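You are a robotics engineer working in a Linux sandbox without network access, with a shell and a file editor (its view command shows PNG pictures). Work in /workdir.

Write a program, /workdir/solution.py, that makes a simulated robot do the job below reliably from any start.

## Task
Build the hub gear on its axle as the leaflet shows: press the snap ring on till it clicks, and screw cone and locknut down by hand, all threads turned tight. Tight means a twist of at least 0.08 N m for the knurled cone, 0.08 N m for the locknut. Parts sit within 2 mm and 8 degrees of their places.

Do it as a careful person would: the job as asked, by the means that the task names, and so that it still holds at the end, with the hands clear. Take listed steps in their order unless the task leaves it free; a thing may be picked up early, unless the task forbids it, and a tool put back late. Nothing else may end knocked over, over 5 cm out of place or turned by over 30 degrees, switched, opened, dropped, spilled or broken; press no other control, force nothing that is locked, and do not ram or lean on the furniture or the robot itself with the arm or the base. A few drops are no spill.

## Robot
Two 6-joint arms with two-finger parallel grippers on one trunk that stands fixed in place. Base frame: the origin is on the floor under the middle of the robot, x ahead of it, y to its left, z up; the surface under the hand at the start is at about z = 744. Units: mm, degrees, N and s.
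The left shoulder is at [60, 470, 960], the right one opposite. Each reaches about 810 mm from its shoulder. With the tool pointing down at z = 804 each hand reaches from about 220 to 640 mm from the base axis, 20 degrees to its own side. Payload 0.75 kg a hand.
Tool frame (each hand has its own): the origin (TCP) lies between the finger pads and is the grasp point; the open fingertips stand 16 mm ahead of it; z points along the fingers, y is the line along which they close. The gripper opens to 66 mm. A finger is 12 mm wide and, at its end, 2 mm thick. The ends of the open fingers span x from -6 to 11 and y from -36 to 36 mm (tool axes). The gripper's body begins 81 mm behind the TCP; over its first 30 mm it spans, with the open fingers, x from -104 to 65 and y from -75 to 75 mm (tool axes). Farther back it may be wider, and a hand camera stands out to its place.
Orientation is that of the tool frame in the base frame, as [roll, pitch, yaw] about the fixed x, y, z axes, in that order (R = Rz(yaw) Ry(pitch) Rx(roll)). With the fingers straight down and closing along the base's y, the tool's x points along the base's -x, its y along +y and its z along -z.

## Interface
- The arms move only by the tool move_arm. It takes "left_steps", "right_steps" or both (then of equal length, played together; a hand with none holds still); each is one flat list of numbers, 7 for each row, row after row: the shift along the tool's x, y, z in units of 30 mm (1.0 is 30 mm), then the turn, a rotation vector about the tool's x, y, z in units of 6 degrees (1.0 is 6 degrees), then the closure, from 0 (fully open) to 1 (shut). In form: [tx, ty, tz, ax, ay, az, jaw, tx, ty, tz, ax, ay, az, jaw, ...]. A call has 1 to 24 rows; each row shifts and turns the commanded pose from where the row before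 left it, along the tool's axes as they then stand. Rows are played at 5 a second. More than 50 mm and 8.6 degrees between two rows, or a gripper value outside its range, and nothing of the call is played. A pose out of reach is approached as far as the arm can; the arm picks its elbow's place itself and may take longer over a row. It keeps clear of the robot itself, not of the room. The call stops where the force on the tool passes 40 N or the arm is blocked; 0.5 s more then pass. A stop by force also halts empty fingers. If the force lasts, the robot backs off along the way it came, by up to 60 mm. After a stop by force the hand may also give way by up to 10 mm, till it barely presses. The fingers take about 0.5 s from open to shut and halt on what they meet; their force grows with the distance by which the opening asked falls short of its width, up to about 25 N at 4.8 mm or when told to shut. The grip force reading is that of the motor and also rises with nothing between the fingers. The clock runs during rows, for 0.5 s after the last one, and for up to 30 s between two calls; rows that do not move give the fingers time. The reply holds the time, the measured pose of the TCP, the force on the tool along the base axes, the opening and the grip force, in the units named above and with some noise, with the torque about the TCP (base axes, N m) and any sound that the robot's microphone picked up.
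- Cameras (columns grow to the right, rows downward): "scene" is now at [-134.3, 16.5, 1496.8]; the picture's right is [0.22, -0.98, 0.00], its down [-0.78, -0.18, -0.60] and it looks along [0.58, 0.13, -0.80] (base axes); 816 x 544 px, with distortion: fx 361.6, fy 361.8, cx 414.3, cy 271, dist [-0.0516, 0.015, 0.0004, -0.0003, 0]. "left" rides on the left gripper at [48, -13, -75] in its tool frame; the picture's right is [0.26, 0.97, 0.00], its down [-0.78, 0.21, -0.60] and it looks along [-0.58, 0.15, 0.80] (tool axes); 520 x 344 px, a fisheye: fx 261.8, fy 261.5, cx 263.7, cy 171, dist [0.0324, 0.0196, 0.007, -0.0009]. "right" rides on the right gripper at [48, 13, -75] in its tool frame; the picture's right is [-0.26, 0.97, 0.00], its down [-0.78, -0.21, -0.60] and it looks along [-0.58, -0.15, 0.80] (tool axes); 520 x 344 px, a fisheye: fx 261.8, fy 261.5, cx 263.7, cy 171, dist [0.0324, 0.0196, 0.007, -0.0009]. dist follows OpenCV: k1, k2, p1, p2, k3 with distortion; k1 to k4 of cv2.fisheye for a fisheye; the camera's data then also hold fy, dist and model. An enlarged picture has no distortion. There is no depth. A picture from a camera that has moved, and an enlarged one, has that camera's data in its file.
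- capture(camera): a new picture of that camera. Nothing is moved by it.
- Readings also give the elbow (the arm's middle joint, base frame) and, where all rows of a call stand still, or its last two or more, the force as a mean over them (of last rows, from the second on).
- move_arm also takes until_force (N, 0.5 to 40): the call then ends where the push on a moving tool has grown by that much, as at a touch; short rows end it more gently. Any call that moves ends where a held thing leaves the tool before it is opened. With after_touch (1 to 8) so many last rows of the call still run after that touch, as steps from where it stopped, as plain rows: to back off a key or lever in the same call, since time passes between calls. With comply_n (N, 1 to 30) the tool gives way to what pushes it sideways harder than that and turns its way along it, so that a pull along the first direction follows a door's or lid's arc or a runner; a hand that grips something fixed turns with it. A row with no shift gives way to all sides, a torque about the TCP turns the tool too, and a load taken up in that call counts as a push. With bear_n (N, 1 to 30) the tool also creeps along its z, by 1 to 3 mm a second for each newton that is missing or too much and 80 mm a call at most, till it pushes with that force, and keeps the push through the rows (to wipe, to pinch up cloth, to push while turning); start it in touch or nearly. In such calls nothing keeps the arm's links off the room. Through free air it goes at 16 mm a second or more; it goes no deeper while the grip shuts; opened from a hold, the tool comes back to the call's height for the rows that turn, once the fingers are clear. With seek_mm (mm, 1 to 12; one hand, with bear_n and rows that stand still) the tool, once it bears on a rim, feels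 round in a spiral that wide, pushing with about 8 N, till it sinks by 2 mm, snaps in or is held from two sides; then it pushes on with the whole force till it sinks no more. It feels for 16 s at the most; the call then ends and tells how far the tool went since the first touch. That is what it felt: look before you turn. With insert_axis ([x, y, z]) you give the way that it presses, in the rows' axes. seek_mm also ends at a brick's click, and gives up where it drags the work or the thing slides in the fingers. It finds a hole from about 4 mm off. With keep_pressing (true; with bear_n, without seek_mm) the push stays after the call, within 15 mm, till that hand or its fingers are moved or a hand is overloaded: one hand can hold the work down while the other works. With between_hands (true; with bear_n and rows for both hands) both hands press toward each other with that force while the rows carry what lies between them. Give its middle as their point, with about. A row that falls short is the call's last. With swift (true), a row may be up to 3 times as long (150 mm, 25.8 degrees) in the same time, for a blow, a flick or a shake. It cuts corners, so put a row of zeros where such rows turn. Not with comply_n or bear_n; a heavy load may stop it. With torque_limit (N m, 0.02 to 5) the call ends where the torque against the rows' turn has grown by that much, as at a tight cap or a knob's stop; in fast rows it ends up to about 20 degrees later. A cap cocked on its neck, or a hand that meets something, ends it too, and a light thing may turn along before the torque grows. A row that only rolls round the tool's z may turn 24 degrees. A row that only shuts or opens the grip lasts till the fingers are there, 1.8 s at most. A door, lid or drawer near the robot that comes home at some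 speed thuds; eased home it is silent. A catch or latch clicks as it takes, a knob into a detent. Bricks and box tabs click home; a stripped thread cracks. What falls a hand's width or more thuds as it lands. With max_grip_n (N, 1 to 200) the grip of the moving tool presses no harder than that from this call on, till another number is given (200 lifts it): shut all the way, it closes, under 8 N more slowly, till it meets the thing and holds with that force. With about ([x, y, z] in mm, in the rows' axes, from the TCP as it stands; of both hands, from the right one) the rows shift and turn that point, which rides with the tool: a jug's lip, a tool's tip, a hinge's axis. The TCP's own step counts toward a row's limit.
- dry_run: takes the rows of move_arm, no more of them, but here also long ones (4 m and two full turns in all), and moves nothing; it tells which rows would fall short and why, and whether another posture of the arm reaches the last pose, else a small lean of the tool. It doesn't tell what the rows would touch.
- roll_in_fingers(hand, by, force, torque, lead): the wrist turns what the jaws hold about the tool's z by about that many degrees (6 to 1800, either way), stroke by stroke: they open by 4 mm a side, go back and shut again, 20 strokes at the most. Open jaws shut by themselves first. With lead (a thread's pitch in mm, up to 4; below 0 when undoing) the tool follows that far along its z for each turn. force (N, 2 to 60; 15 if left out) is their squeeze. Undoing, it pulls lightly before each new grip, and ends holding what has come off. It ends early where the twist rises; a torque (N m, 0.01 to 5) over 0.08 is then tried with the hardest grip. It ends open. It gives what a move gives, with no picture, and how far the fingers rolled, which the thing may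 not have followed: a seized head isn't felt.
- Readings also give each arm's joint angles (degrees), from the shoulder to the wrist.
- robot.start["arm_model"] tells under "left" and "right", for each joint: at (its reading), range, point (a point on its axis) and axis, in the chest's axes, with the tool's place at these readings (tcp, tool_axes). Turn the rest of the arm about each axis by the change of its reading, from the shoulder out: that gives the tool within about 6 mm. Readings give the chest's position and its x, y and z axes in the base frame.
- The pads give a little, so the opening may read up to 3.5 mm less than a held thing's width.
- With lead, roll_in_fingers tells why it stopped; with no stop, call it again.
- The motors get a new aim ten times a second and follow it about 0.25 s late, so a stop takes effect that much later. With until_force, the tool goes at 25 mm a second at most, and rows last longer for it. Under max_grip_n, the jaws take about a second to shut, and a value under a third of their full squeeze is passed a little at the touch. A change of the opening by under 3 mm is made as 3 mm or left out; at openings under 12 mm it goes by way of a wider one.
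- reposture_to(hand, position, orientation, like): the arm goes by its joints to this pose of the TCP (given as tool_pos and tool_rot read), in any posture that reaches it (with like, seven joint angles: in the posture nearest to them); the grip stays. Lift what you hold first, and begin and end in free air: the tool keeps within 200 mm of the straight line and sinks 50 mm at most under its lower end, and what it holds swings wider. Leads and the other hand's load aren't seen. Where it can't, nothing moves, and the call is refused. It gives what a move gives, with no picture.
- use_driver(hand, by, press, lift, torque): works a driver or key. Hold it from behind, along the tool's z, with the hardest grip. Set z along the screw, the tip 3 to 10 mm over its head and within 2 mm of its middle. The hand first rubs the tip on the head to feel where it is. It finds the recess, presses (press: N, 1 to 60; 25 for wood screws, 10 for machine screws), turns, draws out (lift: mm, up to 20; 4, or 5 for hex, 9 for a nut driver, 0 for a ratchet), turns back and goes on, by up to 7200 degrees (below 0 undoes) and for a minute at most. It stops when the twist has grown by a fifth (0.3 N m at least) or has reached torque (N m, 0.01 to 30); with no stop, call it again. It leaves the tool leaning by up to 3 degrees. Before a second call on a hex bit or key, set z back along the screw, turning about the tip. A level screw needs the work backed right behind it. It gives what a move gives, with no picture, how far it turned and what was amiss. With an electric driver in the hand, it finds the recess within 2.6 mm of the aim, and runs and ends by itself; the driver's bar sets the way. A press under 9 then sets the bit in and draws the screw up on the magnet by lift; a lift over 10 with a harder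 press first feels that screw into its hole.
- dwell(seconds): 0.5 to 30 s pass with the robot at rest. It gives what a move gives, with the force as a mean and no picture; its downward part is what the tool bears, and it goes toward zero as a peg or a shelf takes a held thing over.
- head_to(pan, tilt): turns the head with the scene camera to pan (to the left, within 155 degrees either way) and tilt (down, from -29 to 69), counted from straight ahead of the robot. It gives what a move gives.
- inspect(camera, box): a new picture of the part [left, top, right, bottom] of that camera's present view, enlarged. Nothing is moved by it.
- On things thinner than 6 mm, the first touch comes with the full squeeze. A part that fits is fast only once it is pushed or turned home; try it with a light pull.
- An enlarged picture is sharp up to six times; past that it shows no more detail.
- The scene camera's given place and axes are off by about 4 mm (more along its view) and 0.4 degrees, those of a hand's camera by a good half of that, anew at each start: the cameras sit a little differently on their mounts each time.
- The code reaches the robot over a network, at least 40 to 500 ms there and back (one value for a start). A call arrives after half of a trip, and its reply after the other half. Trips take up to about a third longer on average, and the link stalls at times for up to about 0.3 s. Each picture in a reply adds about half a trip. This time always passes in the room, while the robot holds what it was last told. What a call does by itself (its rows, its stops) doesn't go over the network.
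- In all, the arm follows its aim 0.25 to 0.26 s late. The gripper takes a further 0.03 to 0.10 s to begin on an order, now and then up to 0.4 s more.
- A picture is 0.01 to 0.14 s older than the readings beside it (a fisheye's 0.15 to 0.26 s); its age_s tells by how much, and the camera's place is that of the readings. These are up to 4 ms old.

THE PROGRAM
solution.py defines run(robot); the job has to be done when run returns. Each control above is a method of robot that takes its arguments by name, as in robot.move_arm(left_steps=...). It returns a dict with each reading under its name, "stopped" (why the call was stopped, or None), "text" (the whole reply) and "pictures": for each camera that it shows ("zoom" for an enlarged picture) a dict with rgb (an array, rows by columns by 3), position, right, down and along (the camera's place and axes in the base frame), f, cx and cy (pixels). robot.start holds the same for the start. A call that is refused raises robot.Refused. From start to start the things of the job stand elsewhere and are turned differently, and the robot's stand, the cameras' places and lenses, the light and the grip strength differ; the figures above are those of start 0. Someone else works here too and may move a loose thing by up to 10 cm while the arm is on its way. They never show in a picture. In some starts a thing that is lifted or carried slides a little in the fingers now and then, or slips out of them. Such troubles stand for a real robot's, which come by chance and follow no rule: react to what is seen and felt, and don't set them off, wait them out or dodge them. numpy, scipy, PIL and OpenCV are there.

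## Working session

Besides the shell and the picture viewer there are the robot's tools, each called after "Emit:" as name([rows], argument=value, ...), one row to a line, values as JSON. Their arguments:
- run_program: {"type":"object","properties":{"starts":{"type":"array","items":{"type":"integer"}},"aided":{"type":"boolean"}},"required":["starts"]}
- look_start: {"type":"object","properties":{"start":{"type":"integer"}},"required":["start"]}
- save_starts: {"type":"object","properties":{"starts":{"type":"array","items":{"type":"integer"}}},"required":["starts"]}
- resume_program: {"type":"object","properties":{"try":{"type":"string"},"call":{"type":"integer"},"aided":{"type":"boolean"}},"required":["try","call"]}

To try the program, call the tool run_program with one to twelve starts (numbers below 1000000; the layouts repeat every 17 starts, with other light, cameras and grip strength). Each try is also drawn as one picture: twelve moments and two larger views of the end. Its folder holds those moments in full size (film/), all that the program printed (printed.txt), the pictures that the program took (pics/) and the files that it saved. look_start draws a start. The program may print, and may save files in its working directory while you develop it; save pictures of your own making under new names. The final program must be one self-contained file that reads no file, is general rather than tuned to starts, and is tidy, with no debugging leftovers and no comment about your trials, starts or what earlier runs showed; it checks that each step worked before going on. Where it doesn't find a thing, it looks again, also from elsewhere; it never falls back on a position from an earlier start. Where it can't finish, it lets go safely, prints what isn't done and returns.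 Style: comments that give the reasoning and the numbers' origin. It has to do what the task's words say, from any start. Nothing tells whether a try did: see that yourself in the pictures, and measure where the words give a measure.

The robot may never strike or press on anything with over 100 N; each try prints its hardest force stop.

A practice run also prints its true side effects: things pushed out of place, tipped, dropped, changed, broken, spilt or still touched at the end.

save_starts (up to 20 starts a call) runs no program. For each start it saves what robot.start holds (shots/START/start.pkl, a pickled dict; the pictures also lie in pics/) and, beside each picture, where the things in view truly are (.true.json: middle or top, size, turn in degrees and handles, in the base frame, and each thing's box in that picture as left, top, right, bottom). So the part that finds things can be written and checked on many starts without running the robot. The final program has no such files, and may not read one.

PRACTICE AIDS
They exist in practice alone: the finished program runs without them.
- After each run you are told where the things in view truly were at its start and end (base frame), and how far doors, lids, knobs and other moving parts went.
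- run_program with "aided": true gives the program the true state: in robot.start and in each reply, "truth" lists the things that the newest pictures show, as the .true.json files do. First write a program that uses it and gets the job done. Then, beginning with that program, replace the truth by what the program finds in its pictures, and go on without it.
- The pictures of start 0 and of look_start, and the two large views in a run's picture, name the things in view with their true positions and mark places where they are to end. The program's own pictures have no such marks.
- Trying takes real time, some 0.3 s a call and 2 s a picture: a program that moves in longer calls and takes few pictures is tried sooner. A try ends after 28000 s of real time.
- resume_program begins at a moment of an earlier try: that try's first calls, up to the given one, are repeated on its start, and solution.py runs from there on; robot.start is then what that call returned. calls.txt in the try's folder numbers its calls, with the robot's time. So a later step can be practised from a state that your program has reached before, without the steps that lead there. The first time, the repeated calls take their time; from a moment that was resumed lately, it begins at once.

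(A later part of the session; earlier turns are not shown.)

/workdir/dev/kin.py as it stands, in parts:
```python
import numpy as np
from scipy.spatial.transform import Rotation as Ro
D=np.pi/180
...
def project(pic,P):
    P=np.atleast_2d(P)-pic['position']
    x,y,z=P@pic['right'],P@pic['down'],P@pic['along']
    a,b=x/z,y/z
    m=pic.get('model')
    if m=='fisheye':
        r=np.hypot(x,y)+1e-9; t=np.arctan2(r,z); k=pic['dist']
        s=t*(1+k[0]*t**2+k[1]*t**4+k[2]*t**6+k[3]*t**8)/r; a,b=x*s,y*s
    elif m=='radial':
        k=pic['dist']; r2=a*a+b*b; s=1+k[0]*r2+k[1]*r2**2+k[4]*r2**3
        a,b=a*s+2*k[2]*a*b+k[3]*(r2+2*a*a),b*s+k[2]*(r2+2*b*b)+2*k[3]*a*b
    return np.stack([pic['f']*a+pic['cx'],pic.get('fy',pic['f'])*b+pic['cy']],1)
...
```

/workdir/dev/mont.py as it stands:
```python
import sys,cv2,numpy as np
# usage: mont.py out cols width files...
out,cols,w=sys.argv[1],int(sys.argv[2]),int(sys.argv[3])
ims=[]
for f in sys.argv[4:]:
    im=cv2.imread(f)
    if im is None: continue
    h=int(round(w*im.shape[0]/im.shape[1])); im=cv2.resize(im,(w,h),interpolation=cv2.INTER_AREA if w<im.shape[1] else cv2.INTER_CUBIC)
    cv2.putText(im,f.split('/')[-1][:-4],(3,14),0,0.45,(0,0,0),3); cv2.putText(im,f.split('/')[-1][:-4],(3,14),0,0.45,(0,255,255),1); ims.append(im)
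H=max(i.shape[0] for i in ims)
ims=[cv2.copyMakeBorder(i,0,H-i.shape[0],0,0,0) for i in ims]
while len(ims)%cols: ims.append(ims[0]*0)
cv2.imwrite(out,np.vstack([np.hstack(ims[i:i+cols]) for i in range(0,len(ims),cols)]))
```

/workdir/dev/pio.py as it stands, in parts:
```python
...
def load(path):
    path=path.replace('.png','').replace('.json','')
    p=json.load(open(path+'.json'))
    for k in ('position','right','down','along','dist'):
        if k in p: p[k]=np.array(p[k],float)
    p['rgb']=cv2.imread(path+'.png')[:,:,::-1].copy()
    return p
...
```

Emit:
run_program(starts=[0,1,3], aided=true)

```text
start 0: the program ran to its end; ended at 133 s after 116 calls; force stops 0; side effects: none; picture: runs/006_start0/film.png
truly, at the start (base frame, mm): ball cage middle [253.0, 239.0, 747.0], turned -91.0 degrees; ball cage middle [238.0, 179.0, 747.0], turned -112.0 degrees; planet carrier middle [360.0, 188.0, 753.0], turned -90.0 degrees; planet pin middle [277.0, -48.0, 754.0], turned -105.0 degrees; planet gear middle [222.0, 102.0, 753.0], turned -90.0 degrees; planet pin middle [360.0, -78.0, 754.0], turned -37.0 degrees; planet gear middle [238.0, 68.0, 749.0], turned -84.0 degrees; planet pin middle [361.0, 133.0, 754.0], turned 157.0 degrees; planet gear middle [236.0, -52.0, 749.0], turned -104.0 degrees; gear ring middle [452.0, 230.0, 755.0], turned -98.0 degrees; pawl middle [327.0, 36.0, 750.0], turned 143.0 degrees; pawl middle [331.0, -78.0, 750.0], turned -73.0 degrees; bronze clutch middle [286.0, 95.0, 752.0], turned -105.0 degrees; ball ring middle [477.0, 79.0, 753.0], turned -89.0 degrees; sprocket driver middle [369.0, -22.0, 755.0], turned -86.0 degrees; dust ring middle [442.0, -95.0, 753.0], turned -90.0 degrees
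truly, at the end (base frame, mm): ball cage middle [253.0, 239.0, 747.0], turned -91.0 degrees; ball cage middle [238.0, 179.0, 747.0], turned -112.0 degrees; planet carrier middle [360.0, 188.0, 753.0], turned -90.0 degrees; planet pin middle [277.0, -48.0, 754.0], turned -105.0 degrees; planet gear middle [222.0, 102.0, 753.0], turned -90.0 degrees; planet pin middle [360.0, -78.0, 754.0], turned -37.0 degrees; planet gear middle [238.0, 68.0, 749.0], turned -84.0 degrees; planet pin middle [361.0, 133.0, 754.0], turned 157.0 degrees; planet gear middle [236.0, -52.0, 749.0], turned -104.0 degrees; gear ring middle [452.0, 230.0, 755.0], turned -98.0 degrees; pawl middle [327.0, 36.0, 750.0], turned 143.0 degrees; pawl middle [331.0, -78.0, 750.0], turned -73.0 degrees; bronze clutch middle [286.0, 95.0, 752.0], turned -105.0 degrees; ball ring middle [477.0, 79.0, 753.0], turned -89.0 degrees; sprocket driver middle [369.0, -22.0, 755.0], turned -86.0 degrees; dust ring middle [442.0, -95.0, 753.0], turned -90.0 degrees

start 1: the program ran to its end; ended at 151 s after 120 calls; force stops 0; side effects: none; picture: runs/006_start1/film.png
truly, at the start (base frame, mm): ball cage middle [335.0, 138.0, 753.0], turned -87.0 degrees; ball cage middle [335.0, 75.0, 753.0], turned -90.0 degrees; planet carrier middle [410.0, 88.0, 753.0], turned -90.0 degrees; planet gear middle [304.0, 32.0, 749.0], turned -57.0 degrees; planet pin middle [309.0, -132.0, 754.0], turned -1.0 degrees; planet gear middle [322.0, -64.0, 749.0], turned -83.0 degrees; planet pin middle [359.0, -75.0, 754.0], turned 149.0 degrees; planet gear middle [286.0, -57.0, 749.0], turned -100.0 degrees; gear ring middle [533.0, 96.0, 755.0], turned -89.0 degrees; pawl middle [286.0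, -166.0, 750.0], turned -98.0 degrees; pawl middle [430.0, -207.0, 750.0], turned -100.0 degrees; bronze clutch middle [374.0, 15.0, 750.0], turned -105.0 degrees; ball ring middle [526.0, 16.0, 753.0], turned 100.0 degrees; sprocket driver middle [426.0, -158.0, 755.0], turned -89.0 degrees; dust ring middle [492.0, -195.0, 753.0], turned -90.0 degrees; three-lug sprocket middle [538.0, -100.0, 755.0], turned -90.0 degrees
truly, at the end (base frame, mm): ball cage middle [335.0, 138.0, 753.0], turned -87.0 degrees; ball cage middle [335.0, 75.0, 753.0], turned -90.0 degrees; planet carrier middle [410.0, 88.0, 753.0], turned -90.0 degrees; planet pin middle [479.0, 157.0, 754.0], turned 43.0 degrees; planet gear middle [304.0, 32.0, 749.0], turned -57.0 degrees; planet pin middle [309.0, -132.0, 754.0], turned -1.0 degrees; planet gear middle [322.0, -64.0, 749.0], turned -83.0 degrees; planet pin middle [359.0, -75.0, 754.0], turned 149.0 degrees; planet gear middle [286.0, -57.0, 749.0], turned -100.0 degrees; gear ring middle [533.0, 96.0, 755.0], turned -89.0 degrees; pawl middle [286.0, -166.0, 750.0], turned -98.0 degrees; pawl middle [430.0, -207.0, 750.0], turned -100.0 degrees; bronze clutch middle [374.0, 15.0, 750.0], turned -105.0 degrees; ball ring middle [526.0, 16.0, 753.0], turned 100.0 degrees; sprocket driver middle [426.0, -158.0, 755.0], turned -89.0 degrees; dust ring middle [492.0, -195.0, 753.0], turned -90.0 degrees
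refused [ 48.12140816  54.60778325  26.90816918   7.6821592   89.44220052 -48.07893808] it found no way there; nothing moved
refused [ 52.19607037  52.78559907  29.14860084  -0.7608798   90.58219259 -22.53690605] it found no way there; nothing moved
refused [56.37059297 56.0642603  25.76065059 -5.30984652 93.36962332 61.74215968] it found no way there; nothing moved
refused [ 48.769215    54.03470257  30.16172403   0.45343032  93.73941557 -30.52491031] it found no way there; nothing moved

start 3: the program ran to its end; ended at 111 s after 100 calls; force stops 0; side effects: none; picture: runs/006_start3/film.png
truly, at the start (base frame, mm): ball cage middle [435.0, 38.0, 753.0], turned -90.0 degrees; ball cage middle [435.0, -25.0, 753.0], turned -90.0 degrees; planet carrier middle [510.0, -12.0, 753.0], turned -90.0 degrees; planet gear middle [381.0, -60.0, 749.0], turned -104.0 degrees; planet gear middle [405.0, -120.0, 749.0], turned -87.0 degrees; planet pin middle [513.0, -278.0, 754.0], turned 53.0 degrees; planet gear middle [377.0, -186.0, 751.0], turned -97.0 degrees; gear ring middle [617.0, 31.0, 755.0], turned -104.0 degrees; pawl middle [384.0, -280.0, 750.0], turned 45.0 degrees; bronze clutch middle [450.0, -74.0, 750.0], turned -101.0 degrees; ball ring middle [638.0, -114.0, 753.0], turned -115.0 degrees; sprocket driver middle [511.0, -221.0, 755.0], turned -54.0 degrees; dust ring middle [592.0, -295.0, 753.0], turned -90.0 degrees; three-lug sprocket middle [638.0, -200.0, 755.0], turned -90.0 degrees; snap ring middle [435.0, -290.0, 755.0], turned -90.0 degrees; knurled cone middle [458.0, -138.0, 748.0], turned -108.0 degrees
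truly, at the end (base frame, mm): ball cage middle [435.0, 38.0, 753.0], turned -90.0 degrees; ball cage middle [435.0, -25.0, 753.0], turned -90.0 degrees; planet carrier middle [510.0, -12.0, 753.0], turned -90.0 degrees; planet pin middle [527.0, 37.0, 754.0], turned 54.0 degrees; planet gear middle [381.0, -60.0, 749.0], turned -104.0 degrees; planet pin middle [602.0, -27.0, 754.0], turned 53.0 degrees; planet gear middle [405.0, -120.0, 749.0], turned -87.0 degrees; planet pin middle [513.0, -278.0, 754.0], turned 53.0 degrees; planet gear middle [377.0, -186.0, 751.0], turned -97.0 degrees; gear ring middle [617.0, 31.0, 755.0], turned -104.0 degrees; pawl middle [559.0, -74.0, 750.0], turned -154.0 degrees; pawl middle [384.0, -280.0, 750.0], turned 45.0 degrees; bronze clutch middle [450.0, -74.0, 750.0], turned -101.0 degrees; ball ring middle [638.0, -114.0, 753.0], turned -115.0 degrees; sprocket driver middle [511.0, -221.0, 755.0], turned -54.0 degrees; dust ring middle [592.0, -295.0, 753.0], turned -90.0 degrees
```

```bash
cd /workdir; ls runs; d=$(ls -d runs/*start1 | tail -1); cat $d/printed.txt;  python3 dev/mont.py m0.png 6 260 $(ls $d/pics/*zoom.png | tail -24)
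```

```text
002_start0
003_start0
004_start0
005_start0
006_start0
006_start1
006_start3
refused [ 48.12140816  54.60778325  26.90816918   7.6821592   89.44220052 -48.07893808] it found no way there; nothing moved
refused [ 52.19607037  52.78559907  29.14860084  -0.7608798   90.58219259 -22.53690605] it found no way there; nothing moved
refused [56.37059297 56.0642603  25.76065059 -5.30984652 93.36962332 61.74215968] it found no way there; nothing moved
refused [ 48.769215    54.03470257  30.16172403   0.45343032  93.73941557 -30.52491031] it found no way there; nothing moved
```

View /workdir/m0.png

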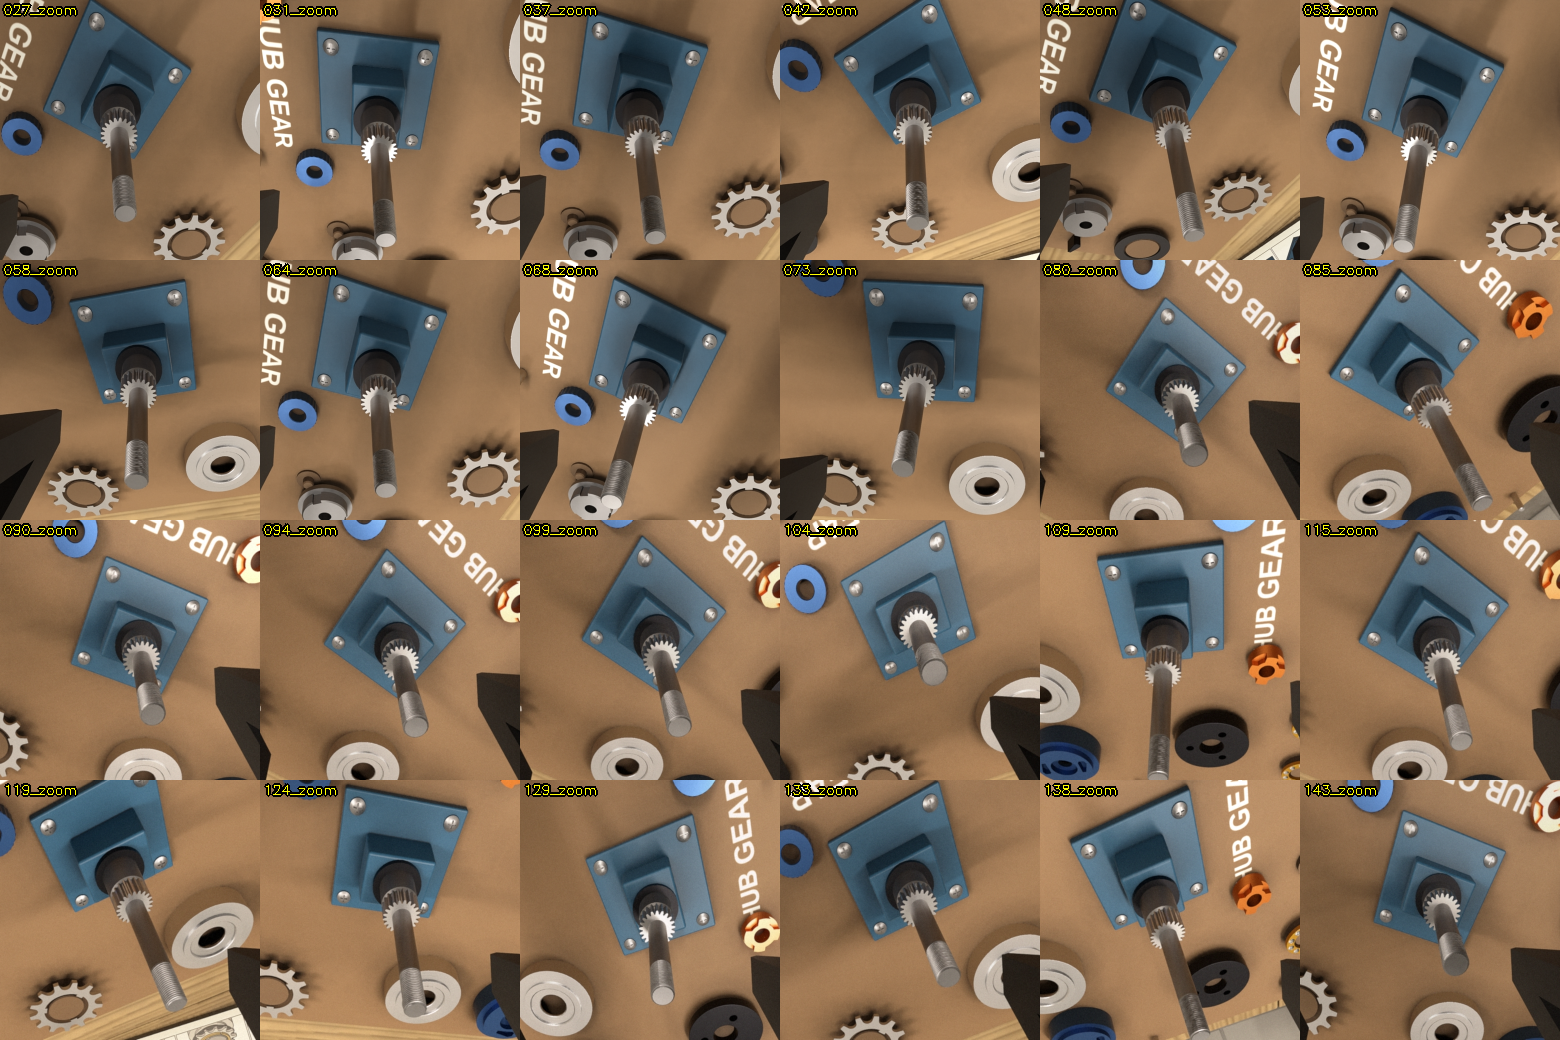

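```bash
mkdir -p /workdir/src; cd /workdir; cat > src/10_math.py <<'E'
import math

import cv2
import numpy as np
from scipy.spatial.transform import Rotation

# ---------------------------------------------------------------------------------------------
# Frames. Lengths are in mm, angles in degrees; a pose is a 4 x 4 matrix.
# ---------------------------------------------------------------------------------------------

DEG = math.pi / 180
UP = np.array([0.0, 0.0, 1.0])


def rot(vector):
    return cv2.Rodrigues(np.asarray(vector, float) * DEG)[0]


def rotvec(matrix):
    return Rotation.from_matrix(matrix).as_rotvec() / DEG


def rot_y(angle):
    return rot([0, angle, 0])


def rot_z(angle):
    return rot([0, 0, angle])


def pose(position=(0, 0, 0), rotation=None):
    T = np.eye(4)
    T[:3, 3] = position
    if rotation is not None:
        T[:3, :3] = rotation
    return T


def inverse(T):
    return pose(-T[:3, :3].T @ T[:3, 3], T[:3, :3].T)


def apply(T, points):
    return np.asarray(points, float) @ T[:3, :3].T + T[:3, 3]


def shifted(T, shift):
    return pose(T[:3, 3] + shift, T[:3, :3])


def turned(T, vector, about):
    """T turned by a rotation vector (base axes) about a point."""
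    R = rot(vector)
    return pose(about + R @ (T[:3, 3] - about), R @ T[:3, :3])


def unit(v):
    return v / (np.linalg.norm(v, axis=-1, keepdims=True) + 1e-12)


def norm(v):
    return float(np.linalg.norm(v))


def wrap(angle, period=360.0):
    return (angle + period / 2) % period - period / 2


def heading(v):
    return math.atan2(v[1], v[0]) / DEG


def polar(radius, angle, z=0.0):
    return np.array([radius * math.cos(angle * DEG), radius * math.sin(angle * DEG), z])


def lean_of(T):
    return math.acos(np.clip(T[2, 2], -1, 1)) / DEG


def yaw_of(T):
    return math.atan2(T[1, 0] - T[0, 1], T[0, 0] + T[1, 1]) / DEG


E
cat > src/20_vision.py <<'E'
# ---------------------------------------------------------------------------------------------
# Seeing. Each thing is a wire model; its pose is found by laying the wires on the picture's
# edges. This needs no colour thresholds, so the light and the cameras' colour casts matter little.
# ---------------------------------------------------------------------------------------------

class Shape:
    """Edges to look for, and the solids that can hide them, in the thing's own frame."""

    def __init__(self):
        self.points, self.tangents = np.zeros((0, 3)), np.zeros((0, 3))
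        self.tags = np.zeros(0, int)
        self.barrels, self.tubes, self.blocks = [], [], []

    def _edge(self, points, tangents, tag):
        self.points = np.vstack([self.points, points])
        self.tangents = np.vstack([self.tangents, unit(tangents)])
        self.tags = np.append(self.tags, np.full(len(points), tag))
        return self

    def circle(self, radius, z, at=(0, 0), tag=0, span=(0, 360), step=1.0):
        count = max(6, int(np.clip(2 * math.pi * radius / step, 28, 120) * (span[1] - span[0]) / 360))
        a = (span[0] + (np.arange(count) + 0.5) / count * (span[1] - span[0])) * DEG
        c, s = np.cos(a), np.sin(a)
        return self._edge(np.stack([at[0] + radius * c, at[1] + radius * s, 0 * a + z], 1),
                          np.stack([-s, c, 0 * a], 1), tag)

    def line(self, a, b, tag=0, step=1.0):
        a, b = np.asarray(a, float), np.asarray(b, float)
        count = max(1, int(round(norm(b - a) / step)))
        t = (np.arange(count)[:, None] + 0.5) / count
        return self._edge(a + t * (b - a), np.tile(b - a, (count, 1)), tag)

    def outline(self, corners, z, tag=0, step=1.0):
        for a, b in zip(corners, np.roll(corners, -1, 0)):
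            self.line([a[0], a[1], z], [b[0], b[1], z], tag, step)
        return self

    def barrel(self, radius, z0, z1, at=(0, 0), tag=0):
        """A cylinder's two side contours, which depend on where it is seen from."""
        self.barrels.append((radius, z0, z1, np.asarray(at, float), tag))
        return self

    def tube(self, inner, outer, z0, z1, at=(0, 0)):
        self.tubes.append((inner, outer, z0, z1, np.asarray(at, float)))
        return self

    def block(self, corners):
        """A convex solid, kept as its faces' planes."""
        self.blocks.append(ConvexHull(np.asarray(corners, float)).equations)
        return self

    def prism(self, corners, z0, z1):
        return self.block([[x, y, z] for x, y in corners for z in (z0, z1)])

    def edges(self, eye):
        points, tangents, tags = [self.points], [self.tangents], [self.tags]
        for radius, z0, z1, at, tag in self.barrels:
            way = eye[:2] - at
            if norm(way) > 1.2 * radius:
                count = int(np.clip((z1 - z0) / 0.8, 3, 30))
                z = z0 + (np.arange(count) + 0.5) / count * (z1 - z0)
                for side in (-1, 1):
                    foot = polar(radius, heading(way) + side * math.acos(radius / norm(way)) / DEG)
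                    points.append(foot + [at[0], at[1], 0] + z[:, None] * UP)
                    tangents.append(np.tile(UP, (count, 1)))
                    tags.append(np.full(count, tag))
        return np.vstack(points), np.vstack(tangents), np.concatenate(tags)

    def hides(self, points, eye, grow):
        """Which points lie behind one of the solids, these being grown by so many mm."""
        way = eye - points
        hidden = np.zeros(len(points), bool)
        rise = np.where(np.abs(way[:, 2]) < 1e-6, 1e-6, way[:, 2])
        for inner, outer, z0, z1, at in self.tubes:
            ta, tb = (z0 - grow - points[:, 2]) / rise, (z1 + grow - points[:, 2]) / rise
            t0, t1 = np.maximum(np.minimum(ta, tb), 0), np.minimum(np.maximum(ta, tb), 1)
            p, w = points[:, :2] - at, way[:, :2]
            nearest = np.minimum(np.maximum(-(p * w).sum(1) / ((w * w).sum(1) + 1e-9), t0), t1)
            r0, r1, least = (np.linalg.norm(p + t[:, None] * w, axis=1) for t in (t0, t1, nearest))
            hidden |= (t0 < t1) & (least < outer + grow) & (np.maximum(r0, r1) > inner - grow - (inner == 0))
        for planes in self.blocks:
            out, rate = points @ planes[:, :3].T + planes[:, 3] - grow, way @ planes[:, :3].T
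            t = -out / np.where(np.abs(rate) < 1e-9, 1e-9, rate)
            hidden |= np.where(rate < 0, t, 0).max(1).clip(0) < np.where(rate >= 0, t, 1).min(1).clip(None, 1)
        return hidden


class View:
    """An enlarged picture (it has no distortion) with the pose that its camera is taken to have."""

    def __init__(self, picture, camera=None):
        self.camera = camera_pose(picture) if camera is None else camera
        self.f, self.centre = picture["f"], np.array([picture["cx"], picture["cy"]])
        self.rgb = np.asarray(picture["rgb"], np.float32)
        self.size = np.array(self.rgb.shape[1::-1])
        # The square root evens out the contrast of dark and of bright parts.
        self.image = cv2.GaussianBlur(16 * np.sqrt(self.rgb + 8), (0, 0), 0.8)
        self._fields = {}

    def project(self, points):
        p = (np.asarray(points, float) - self.camera[:3, 3]) @ self.camera[:3, :3]
        return self.f * p[..., :2] / np.maximum(p[..., 2:], 1.0) + self.centre

    def ray(self, pixel):
        return self.camera[:3, :3] @ np.append((np.asarray(pixel) - self.centre) / self.f, 1)

    def on_level(self, pixel, z):
        way = self.ray(pixel)
        return self.camera[:3, 3] + way * (z - self.camera[2, 3]) / way[2]

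    def scale(self, point):
        """Pixels per mm at a point."""
        return self.f / max(1.0, (point - self.camera[:3, 3]) @ self.camera[:3, 2])

    def inside(self, pixels, margin=3):
        return ((pixels > margin) & (pixels < self.size - 1 - margin)).all(-1)

    def sample(self, pixels, image=None):
        pixels = np.asarray(pixels, np.float32)
        flat = pixels.reshape(len(pixels), -1, 2)
        got = cv2.remap(self.image if image is None else image, flat[..., 0], flat[..., 1],
                        cv2.INTER_LINEAR, borderMode=cv2.BORDER_REPLICATE)
        return got.reshape(pixels.shape[:-1] + (-1,))

    def field(self, shrink):
        if shrink not in self._fields:
            small = cv2.resize(self.image, None, fx=1 / shrink, fy=1 / shrink, interpolation=cv2.INTER_AREA)
            self._fields[shrink] = edge_field(small)
        return self._fields[shrink]

    def visible(self, shape, T, others=(), tags=None):
        """The shape's edge points (base frame) that nothing hides, with their tangents."""
        eye = apply(inverse(T), self.camera[:3, 3])
        points, tangents, tag = shape.edges(eye)
        keep = ~shape.hides(points, eye, -0.08)
        if tags is not None:
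            keep &= np.isin(tag, tags)
        points, tangents, tag = apply(T, points[keep]), tangents[keep] @ T[:3, :3].T, tag[keep]
        keep = (points - self.camera[:3, 3]) @ self.camera[:3, 2] > 10
        for other, place, grow in others:
            back = inverse(place)
            keep &= ~other.hides(apply(back, points), apply(back, self.camera[:3, 3]), grow)
        return points[keep], tangents[keep], tag[keep]

    def normals(self, points, tangents):
        pixels = self.project(points)
        along = unit(self.project(points + 0.1 * tangents) - pixels)
        return pixels, np.stack([-along[:, 1], along[:, 0]], 1)


def camera_pose(picture):
    u, _, vt = np.linalg.svd(np.stack([picture[k] for k in ("right", "down", "along")], 1))
    return pose(picture["position"], u @ vt)


def edge_field(image, floor=2.5):
    """Each pixel's edge direction as a doubled angle, so that dark-to-light and light-to-dark
    count alike. Its length saturates, so a faint true edge counts about as much as a glaring one."""
    gx, gy = (cv2.Sobel(image, cv2.CV_32F, *d, scale=1 / 8) for d in ((1, 0), (0, 1)))
    xx, yy, xy = (gx * gx).mean(2), (gy * gy).mean(2), (gx * gy).mean(2)
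    return np.dstack([xx - yy, 2 * xy]) / (xx + yy + floor ** 2)[..., None]


def doubled(normals):
    return np.stack([normals[:, 0] ** 2 - normals[:, 1] ** 2, 2 * normals[:, 0] * normals[:, 1]], 1)


def slide_scores(field, pixels, normals, reach):
    """How well the edges fit for every shift of up to so many pixels."""
    low = np.floor(pixels.min(0)).astype(int)
    cell = np.round(pixels - low).astype(int)
    pattern = np.zeros((cell[:, 1].max() + 1, cell[:, 0].max() + 1, 2), np.float32)
    np.add.at(pattern, (cell[:, 1], cell[:, 0]), doubled(normals) / len(pixels))
    move = np.float32([[1, 0, reach - low[0]], [0, 1, reach - low[1]]])
    window = cv2.warpAffine(field, move, (pattern.shape[1] + 2 * reach, pattern.shape[0] + 2 * reach),
                            flags=cv2.INTER_NEAREST)
    return cv2.matchTemplate(window, pattern, cv2.TM_CCORR)


def slide(view, shape, guesses, reach_mm, others=(), tags=None, shrink=2):
    """The best of the guessed poses, each shifted across the line of sight to where it fits best."""
    best = (-1.0, guesses[0])
    for T in guesses:
        points, tangents, _ = view.visible(shape, T, others, tags)
        if len(points) < 8:
            continue
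        middle = points.mean(0)
        scale = view.scale(middle)
        reach = int(reach_mm * scale / shrink) + 1
        pixels, normals = view.normals(points, tangents)
        keep = view.inside(pixels, -reach * shrink)
        if keep.sum() < 8:
            continue
        scores = slide_scores(view.field(shrink), (pixels[keep] + 0.5) / shrink - 0.5, normals[keep], reach)
        row, column = np.unravel_index(scores.argmax(), scores.shape)
        if scores[row, column] > best[0]:
            shift = view.camera[:3, :2] @ [column - reach, row - reach] * shrink / scale
            best = (float(scores[row, column]), shifted(T, shift))
    return best


def nearest_edges(view, pixels, normals, reach):
    """Along each normal: the offset of the likeliest edge, and that edge's strength."""
    steps = np.arange(-math.ceil(reach) - 2, math.ceil(reach) + 2.1, 0.5)
    along = np.stack([normals[:, 1], -normals[:, 0]], 1)
    line = pixels[:, None] + steps[None, :, None] * normals[:, None]
    profile = sum(view.sample(line + k * along[:, None]) for k in (-1.5, 0, 1.5)) / 3
    slope = np.sqrt(((profile[:, 2:] - profile[:, :-2]) ** 2).mean(2))
    steps, mid = steps[2:-2], slope[:, 1:-1]
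    peak = (mid >= slope[:, :-2]) & (mid > slope[:, 2:])
    merit = peak * mid / (mid + 6) * np.exp(-0.5 * (steps / (0.7 * reach)) ** 2)
    k, rows = merit.argmax(1), np.arange(len(pixels))
    a, b, c = slope[rows, k], slope[rows, k + 1], slope[rows, k + 2]
    offset = steps[k] + 0.25 * np.clip((a - c) / np.minimum(a - 2 * b + c, -1e-6), -1, 1)
    return offset, b * peak[rows, k]


class Fit:
    """A fitted pose, with the share of the edges that were found and the pose's covariance
    (shift of the thing's origin in mm, then turn about it in degrees; base axes)."""

    def __init__(self, T, share=0.0, count=0, info=None, prior=None):
        self.T, self.share, self.count = T, share, count
        self.info = np.zeros((6, 6)) if info is None else info
        self.cov = np.eye(6) * 1e4 if prior is None else np.linalg.inv(self.info + prior)


def spread(shift, lean, yaw, height=None):
    """The information matrix of a guess with these standard deviations."""
    return np.diag(1 / np.array([shift, shift, shift if height is None else height, lean, lean, yaw]) ** 2)


def pose_step(T, start):
    return np.append(T[:3, 3] - start[:3, 3], rotvec(T[:3, :3] @ start[:3, :3].T))


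def stepped(T, step):
    return pose(T[:3, 3] + step[:3], rot(step[3:]) @ T[:3, :3])


def refine(sights, shape, T, prior, expected=None, tags=None, reaches=(8, 5, 3, 3, 2, 2)):
    """Robust least squares of a shape's pose on the edges in one or more (view, hiders) pairs.
    The prior is the information matrix of the expected pose."""
    expected = T if expected is None else expected
    fit = Fit(T)
    for reach in reaches:
        rows, offsets, strengths = [], [], []
        for view, others in sights:
            points, tangents, _ = view.visible(shape, T, others, tags)
            pixels, normals = view.normals(points, tangents)
            keep = view.inside(pixels)
            if keep.any():
                points, pixels, normals = points[keep], pixels[keep], normals[keep]
                offset, strength = nearest_edges(view, pixels, normals, reach)
                rate = np.stack([((view.project(points + 0.01 * e) - pixels) * normals).sum(1) / 0.01
                                 for e in np.eye(3)], 1)
                rows.append(np.hstack([rate, np.cross(points - T[:3, 3], rate) * DEG]))
                offsets.append(offset)
                strengths.append(strength)
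        if sum(map(len, rows)) < 8:
            return Fit(T)
        J, offset, strength = np.vstack(rows), np.concatenate(offsets), np.concatenate(strengths)
        # Neighbouring points share their errors (bevels, glints), so one counts as 1.5 px.
        trust = strength ** 2 / (strength ** 2 + 2.5 ** 2) / 1.5 ** 2
        step = np.zeros(6)
        for _ in range(4):
            weight = trust * np.clip(1 - ((offset - J @ step) / (0.9 * reach)) ** 2, 0, 1) ** 2
            info = J.T @ (J * weight[:, None])
            step = np.linalg.solve(info + prior, J.T @ (weight * offset) - prior @ pose_step(T, expected))
        T = stepped(T, step)
        found = (np.abs(offset - J @ step) < 1.0) & (strength > 1.5)
        fit = Fit(T, float(found.mean()), int(found.sum()), info, prior)
    return fit


E
sed -i 's/^from scipy.spatial.transform import Rotation/from scipy.spatial import ConvexHull\nfrom scipy.spatial.transform import Rotation/' src/10_math.py
cat > dev/core.py <<'E'
import glob,os
for _f in sorted(glob.glob('/workdir/src/[0-9]*.py')):
    exec(compile(open(_f).read(),_f,'exec'))
np.set_printoptions(suppress=True,linewidth=200,precision=2)
def overlay(view,items,scale=1,gain=1.0):
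    im=np.clip(view.rgb[:,:,::-1]*gain,0,255).astype(np.uint8).copy()
    if scale!=1: im=cv2.resize(im,None,fx=scale,fy=scale,interpolation=cv2.INTER_CUBIC)
    cols=[(0,255,0),(255,0,255),(0,255,255),(0,0,255),(255,255,0)]
    for i,it in enumerate(items):
        shape,T=it[:2]; others=it[2] if len(it)>2 else ()
        p,t,_=view.visible(shape,T,others)
        for u,v in view.project(p):
            if abs(u)<5000 and abs(v)<5000: cv2.circle(im,(int(round(((u+.5)*scale-.5)*16)),int(round(((v+.5)*scale-.5)*16))),12,cols[i%5],-1,cv2.LINE_AA,4)
    return im
def grid(ims,cols,w=None):
    if w: ims=[cv2.resize(i,(w,int(w*i.shape[0]/i.shape[1])),interpolation=cv2.INTER_AREA if w<i.shape[1] else cv2.INTER_CUBIC) for i in ims]
    H=max(i.shape[0] for i in ims); W=max(i.shape[1] for i in ims)
    ims=[cv2.copyMakeBorder(i,0,H-i.shape[0],0,W-i.shape[1],0) for i in ims]
    while len(ims)%cols: ims.append(ims[0]*0)
    return np.vstack([np.hstack(ims[i:i+cols]) for i in range(0,len(ims),cols)])
def label(im,s,y=14):
    cv2.putText(im,s,(3,y),0,0.45,(0,0,0),3); cv2.putText(im,s,(3,y),0,0.45,(0,255,255),1); return im
E
cat > dev/a2.py <<'E'
import sys; sys.path.insert(0,'dev')
from core import *
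import pickle,time
def sq(h): return np.array([[h,h],[-h,h],[-h,-h],[h,-h]],float)
P=dict(plate=31.8,pz=3.8,ped=17.8,pedz=23.8,col=13,colz=26,sh=9.5,ax=5,top=116,sunz=56,sc=25,scr=4,scz=4.3,topr=4.5,shz=45)
def base(P):
    s=Shape()
    s.outline(sq(P['plate']),P['pz'],1,2).outline(sq(P['ped']),P['pedz'],2,2).prism(sq(P['plate']),0,P['pz']).prism(sq(P['ped']),0,P['pedz'])
    s.circle(P['col'],P['colz'],tag=3).tube(0,P['col'],24,P['colz']).tube(0,P['sh'],24,P['sunz']).tube(0,P['ax'],24,P['top']-.5)
    s.barrel(P['sh'],27,44,tag=4).barrel(P['ax'],57,P['top']-1,tag=5).circle(P['topr'],P['top'],tag=6)
    for c in sq(P['sc']): s.circle(P['scr'],P['scz'],c,tag=7)
    return s
if __name__=='__main__':
  B=base(P); out=[];ims=[]
  for st in (0,1,3):
    start,log=pickle.load(open(f'runs/006_start{st}/log.pkl','rb'))
    for l in log:
        t0=time.time()
        v=View(l['pic']); T0=pose(l['A']); eye=v.camera[:3,3]; mid=l['A']+[0,0,50]
        gs=[shifted(turned(T0,unit(mid-eye)*a,mid),unit(mid-eye)*d) for a in (-4,-2,0,2,4) for d in (-14,-7,0,7,14)]
        sc,T=slide(v,B,gs,30,shrink=4)
        f=refine([(v,())],B,T,spread(20,5,5),reaches=(14,14,10,10,7,5,3,3,2,2))
        out.append(dict(l,st=st,fit=f.T,share=f.share))
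        print(st,l['h'],'%.2f %.2f'%(sc,f.share),pose_step(f.T,T0),np.sqrt(np.diag(f.cov)),'%.2fs'%(time.time()-t0)) if len(out)%4==0 else 0
        ims.append(label(overlay(v,[(B,f.T)]),'%.2f'%f.share))
  pickle.dump(out,open('dev/basefits.pkl','wb'))
  print([round(o['share'],2) for o in out])
  cv2.imwrite('m0.png',grid(ims[::13][:6],3))
E
python3 dev/a2.py
```

```text
0 left 0.70 0.69 [ 1.71  4.96 -2.76  1.7  -0.8  -2.63] [0.1  0.06 0.23 0.06 0.08 0.08] 0.09s
0 left 0.70 0.69 [-1.79  5.74 -1.93  1.25 -0.06 -2.87] [0.04 0.08 0.26 0.08 0.04 0.08] 0.09s
0 left 0.72 0.75 [-0.47  4.95 -2.21  1.3  -0.06 -2.9 ] [0.05 0.04 0.25 0.04 0.06 0.09] 0.09s
0 right 0.73 0.76 [-3.7   5.16  6.09  0.69 -0.01  0.52] [0.06 0.07 0.22 0.06 0.05 0.09] 0.09s
0 right 0.71 0.60 [-2.31  2.24  8.24  1.3  -0.03  0.21] [0.05 0.12 0.18 0.1  0.05 0.1 ] 0.10s
0 right 0.67 0.67 [-5.66  4.35  4.96  0.22  0.18  0.38] [0.12 0.05 0.17 0.05 0.1  0.09] 0.10s
0 right 0.68 0.59 [-2.93  3.08  5.69  0.61  0.14  0.39] [0.05 0.08 0.2  0.09 0.05 0.09] 0.10s
1 left 0.53 0.67 [-6.55  1.75 -3.58 -2.63  3.9   5.  ] [0.1  0.06 0.22 0.06 0.08 0.09] 0.11s
1 left 0.52 0.71 [-6.07  0.44 -1.94 -2.22  3.97  5.04] [0.08 0.06 0.21 0.06 0.09 0.09] 0.11s
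1 left 0.51 0.69 [-8.57 -3.99  2.3  -2.08  4.22  4.82] [0.05 0.11 0.22 0.09 0.06 0.09] 0.11s
1 right 0.69 0.63 [ 2.63  4.14  7.28  1.97 -0.2  -2.19] [0.07 0.13 0.19 0.1  0.06 0.1 ] 0.11s
1 right 0.73 0.73 [-1.77  7.74  2.27  1.41 -0.34 -1.35] [0.05 0.04 0.23 0.04 0.05 0.08] 0.10s
1 right 0.69 0.65 [-4.7   7.04  3.21  1.86 -0.21 -1.48] [0.09 0.06 0.21 0.05 0.09 0.09] 0.10s
1 right 0.68 0.75 [-2.53  8.1   2.69  1.71 -0.44 -1.43] [0.05 0.06 0.25 0.05 0.06 0.1 ] 0.10s
3 left 0.57 0.55 [-0.27 -0.55  2.61 -1.92  4.29  2.08] [0.1  0.25 0.25 0.19 0.1  0.11] 0.11s
3 left 0.59 0.58 [-0.04 -2.22  4.29 -3.    3.71  2.07] [0.08 0.26 0.23 0.17 0.07 0.11] 0.11s
3 right 0.65 0.68 [-2.56 -1.47 -2.07 -0.76  0.58  3.37] [0.11 0.09 0.23 0.07 0.09 0.11] 0.11s
3 right 0.66 0.74 [-4.92  0.17 -1.87 -0.16  1.19  4.  ] [0.09 0.04 0.22 0.05 0.07 0.08] 0.10s
3 right 0.58 0.65 [-0.64 -4.45 -3.28 -1.78  0.62  2.76] [0.13 0.04 0.16 0.05 0.11 0.1 ] 0.11s
3 right 0.69 0.64 [-1.57  4.82  2.28  0.93 -0.79  4.07] [0.06 0.12 0.21 0.1  0.06 0.1 ] 0.11s
[0.64, 0.71, 0.66, 0.69, 0.74, 0.75, 0.69, 0.69, 0.69, 0.76, 0.66, 0.75, 0.68, 0.68, 0.66, 0.76, 0.71, 0.74, 0.73, 0.6, 0.73, 0.6, 0.74, 0.67, 0.73, 0.71, 0.6, 0.59, 0.66, 0.69, 0.61, 0.67, 0.72, 0.61, 0.67, 0.71, 0.69, 0.62, 0.73, 0.69, 0.48, 0.76, 0.71, 0.63, 0.77, 0.73, 0.74, 0.73, 0.65, 0.76, 0.67, 0.65, 0.69, 0.75, 0.62, 0.75, 0.57, 0.64, 0.58, 0.55, 0.58, 0.61, 0.6, 0.58, 0.58, 0.61, 0.84, 0.68, 0.68, 0.72, 0.62, 0.74, 0.75, 0.76, 0.72, 0.65, 0.76, 0.6, 0.74, 0.64]
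```

View /workdir/m0.png

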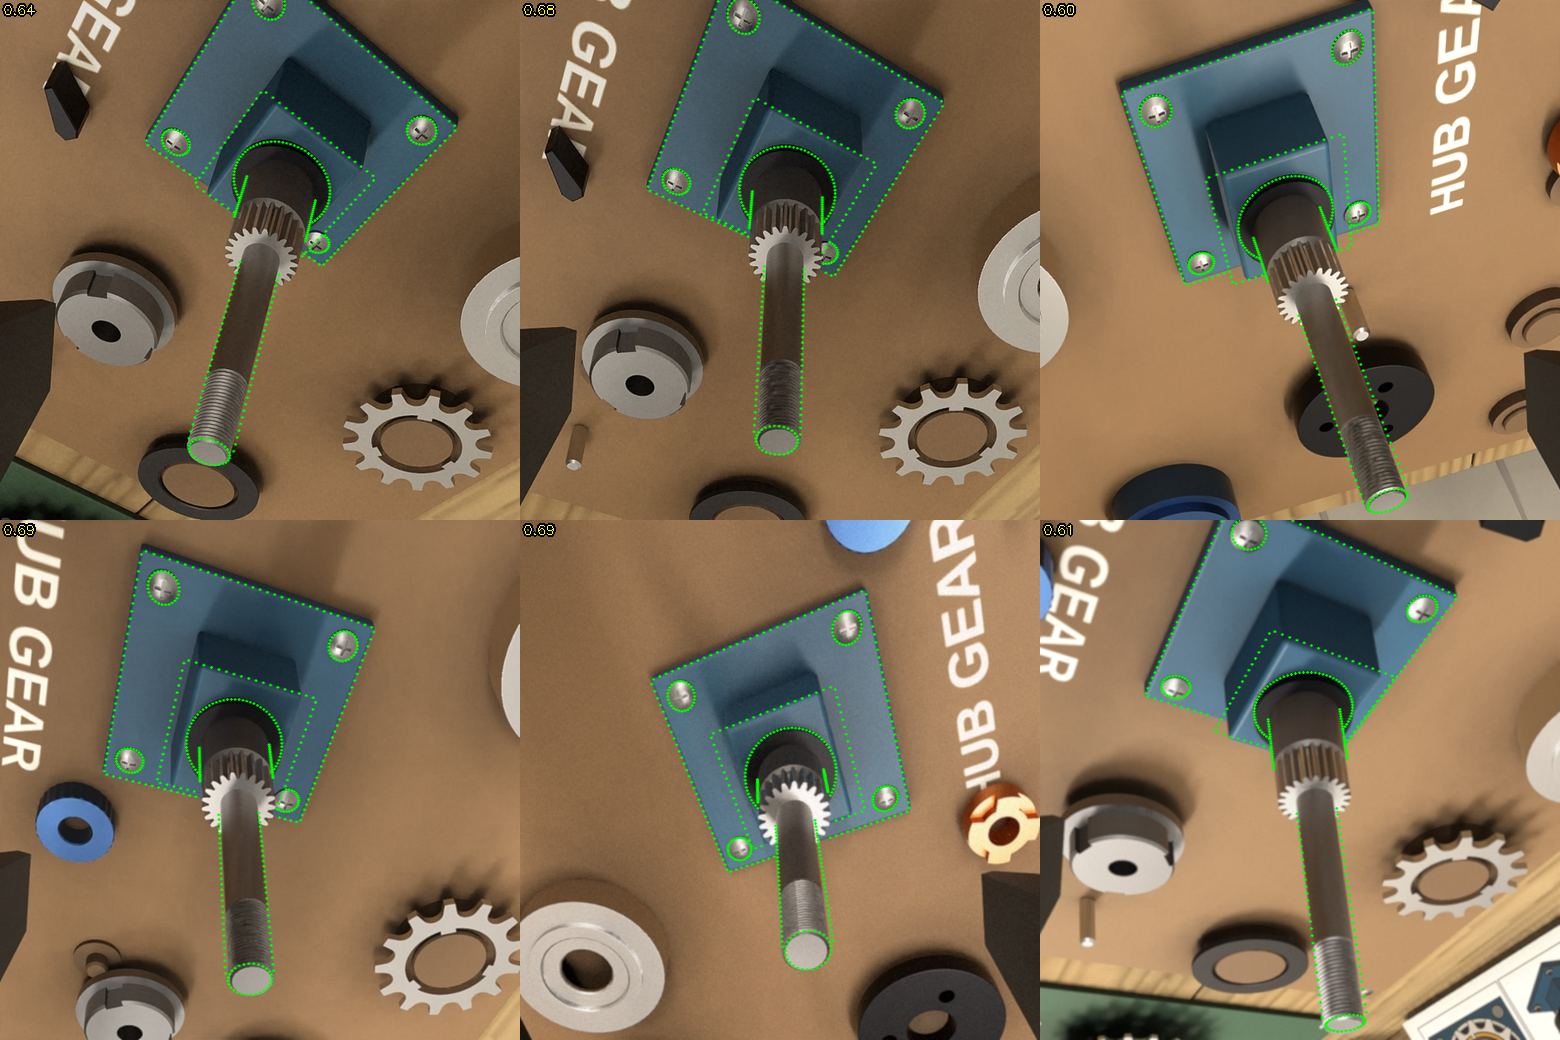

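```bash
cd /workdir; cat > dev/ba.py <<'E'
from core import *
def bundle(model,P,items,free,reaches=(6,4,3,2,2,1.5,1.5),prior=None,psig=2.0,verbose=True):
    """items: dicts with view,T (object pose), optional others, prior, expected, group-free."""
    P=dict(P); P0=dict(P)
    for reach in reaches:
        S=model(P); Sd=[model(dict(P,**{k:P[k]+1e-3})) for k in free]
        H=np.eye(len(free))/psig**2; g=-np.array([P[k]-P0[k] for k in free])/psig**2; keep=[]
        for it in items:
            T=it['T']; Js=[];offs=[];sts=[]
            for v,oth in it['sights']:
                eye=apply(inverse(T),v.camera[:3,3]); p,t,tag=S.edges(eye)
                m=~S.hides(p,eye,-0.08); pw=apply(T,p); tw=t@T[:3,:3].T
                for o,pl,gr in oth: m&=~o.hides(apply(inverse(pl),pw),apply(inverse(pl),v.camera[:3,3]),gr)
                px,n=v.normals(pw,tw); m&=v.inside(px)
                if m.sum()<5: continue
                off,st=nearest_edges(v,px[m],n[m],reach)
                rate=np.stack([((v.project(pw[m]+0.01*e)-px[m])*n[m]).sum(1)/0.01 for e in np.eye(3)],1)
                Jp=np.hstack([rate,np.cross(pw[m]-T[:3,3],rate)*DEG]); Jq=[]
                for s in Sd:
                    p2=s.edges(eye)[0]
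                    Jq.append(((v.project(apply(T,p2[m]))-px[m])*n[m]).sum(1)/1e-3 if len(p2)==len(p) else np.zeros(m.sum()))
                Js.append(np.hstack([Jp,np.array(Jq).T])); offs.append(off); sts.append(st)
            if not Js: continue
            J=np.vstack(Js); off=np.concatenate(offs); st=np.concatenate(sts)
            w=st**2/(st**2+6)*np.clip(1-(off/(reach*1.0))**2,0,1)**2/1.0
            A=J.T@(J*w[:,None]); b=J.T@(w*off); pr=it.get('prior',spread(20,5,5) if prior is None else prior)
            A[:6,:6]+=pr; b[:6]-=pr@pose_step(T,it.setdefault('expected',T))
            Ai=np.linalg.inv(A[:6,:6]); H+=A[6:,6:]-A[6:,:6]@Ai@A[:6,6:]; g+=b[6:]-A[6:,:6]@Ai@b[:6]; keep.append((it,Ai,A[:6,6:],b[:6]))
            it['share']=float(((np.abs(off)<1)&(st>1.5)).mean())
        d=np.linalg.solve(H,g)
        for k,x in zip(free,d): P[k]+=x
        for it,Ai,B,b in keep: it['T']=stepped(it['T'],Ai@(b-B@d))
    sd=np.sqrt(np.diag(np.linalg.inv(H)))
    if verbose: print(', '.join('%s=%.2f(%.2f)'%(k,P[k],s) for k,s in zip(free,sd)),'share %.2f'%np.mean([i.get('share',0) for i in items]))
    return P
def rect(a,b): return np.array([[a,b],[-a,b],[-a,-b],[a,-b]],float)
def gear_outline(n,root,tip,wroot,wtip,phase):
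    out=[]
    for k in range(n):
        a=phase+k*360/n
        for r,w in ((root,-wroot),(tip,-wtip),(tip,wtip),(root,wroot)): out.append(polar(r,a+w/2/r/DEG)[:2])
    return np.array(out)
E
cat > dev/a3.py <<'E'
import sys; sys.path.insert(0,'dev')
from ba import *
import pickle
P=dict(plate=31.8,pz=3.8,pedx=15,pedy=17.8,pedz=23.8,col=13,colz=26,sh=9.5,ax=5,top=116,sunz=56,sc=25,scr=4,scz=4.3,topr=4.5,shz=45,root=7.6,tip=9.4,wr=1.7,wt=.7,ph=0.,thz=96)
def base(P):
    s=Shape()
    s.outline(rect(P['plate'],P['plate']),P['pz'],1,2).outline(rect(P['pedx'],P['pedy']),P['pedz'],2,2).prism(rect(P['plate'],P['plate']),0,P['pz']).prism(rect(P['pedx'],P['pedy']),0,P['pedz'])
    s.circle(P['col'],P['colz'],tag=3).tube(0,P['col'],24,P['colz']).tube(0,P['sh'],24,P['shz']).tube(0,P['root']-.3,24,P['sunz']).tube(0,P['ax'],24,P['top']-.5)
    s.barrel(P['sh'],27,44,tag=4).barrel(P['ax'],57,95,tag=5).circle(P['topr'],P['top'],tag=6).circle(P['ax'],P['thz'])
    s.outline(gear_outline(20,P['root'],P['tip'],P['wr'],P['wt'],P['ph']),P['sunz'],8)
    for c in rect(P['sc'],P['sc']): s.circle(P['scr'],P['scz'],c,tag=7)
    return s
out=pickle.load(open('dev/basefits.pkl','rb'))
items=[dict(sights=[(View(o['pic']),())],T=o['fit']) for o in out]
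best=None
for ph in range(0,18,3):
  for sz in (55,56,57):
    s=Shape().outline(gear_outline(20,7.6,9.4,1.7,.7,ph),sz); sc=0
    for it in items[::3]:
        v=it['sights'][0][0]; p,t,_=v.visible(s,it['T']); px,n=v.normals(p,t); sc+=(v.sample(px,v.field(1))*doubled(n)).sum(1).mean()
    if best is None or sc>best[0]: best=(sc,ph,sz)
print(best); P['ph']=best[1]; P['sunz']=best[2]
free=[k for k in P if k not in('sc','pz','shz')]
P=bundle(base,P,items,free); P=bundle(base,P,items,free,reaches=(3,2,2,2,1.5,1.5,1.5,1.5))
for o,it in zip(out,items): o['fit']=it['T']
pickle.dump(out,open('dev/basefits2.pkl','wb'))
cv2.imwrite('m0.png',grid([overlay(it['sights'][0][0],[(base(P),it['T'])],1.5) for it in items[8::43][:2]],2))
E
python3 dev/a3.py
```

```text
(np.float64(3.830820166590696), 0, 55)
plate=31.74(0.01), pedx=13.87(0.01), pedy=17.81(0.01), pedz=24.07(0.02), col=13.11(0.01), colz=25.55(0.02), sh=9.35(0.01), ax=4.65(0.00), top=115.74(0.04), sunz=54.42(0.03), scr=3.96(0.00), scz=4.87(0.01), topr=4.54(0.01), root=7.61(0.01), tip=9.18(0.01), wr=1.56(0.03), wt=0.61(0.03), ph=-0.80(0.05), thz=95.63(0.04) share 0.84
plate=31.74(0.01), pedx=13.87(0.01), pedy=17.82(0.01), pedz=24.05(0.02), col=13.05(0.01), colz=25.42(0.02), sh=9.35(0.01), ax=4.65(0.00), top=115.72(0.04), sunz=54.31(0.03), scr=3.96(0.00), scz=4.86(0.01), topr=4.58(0.01), root=7.60(0.01), tip=9.20(0.01), wr=1.41(0.03), wt=0.65(0.03), ph=-0.85(0.04), thz=95.62(0.04) share 0.84
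```

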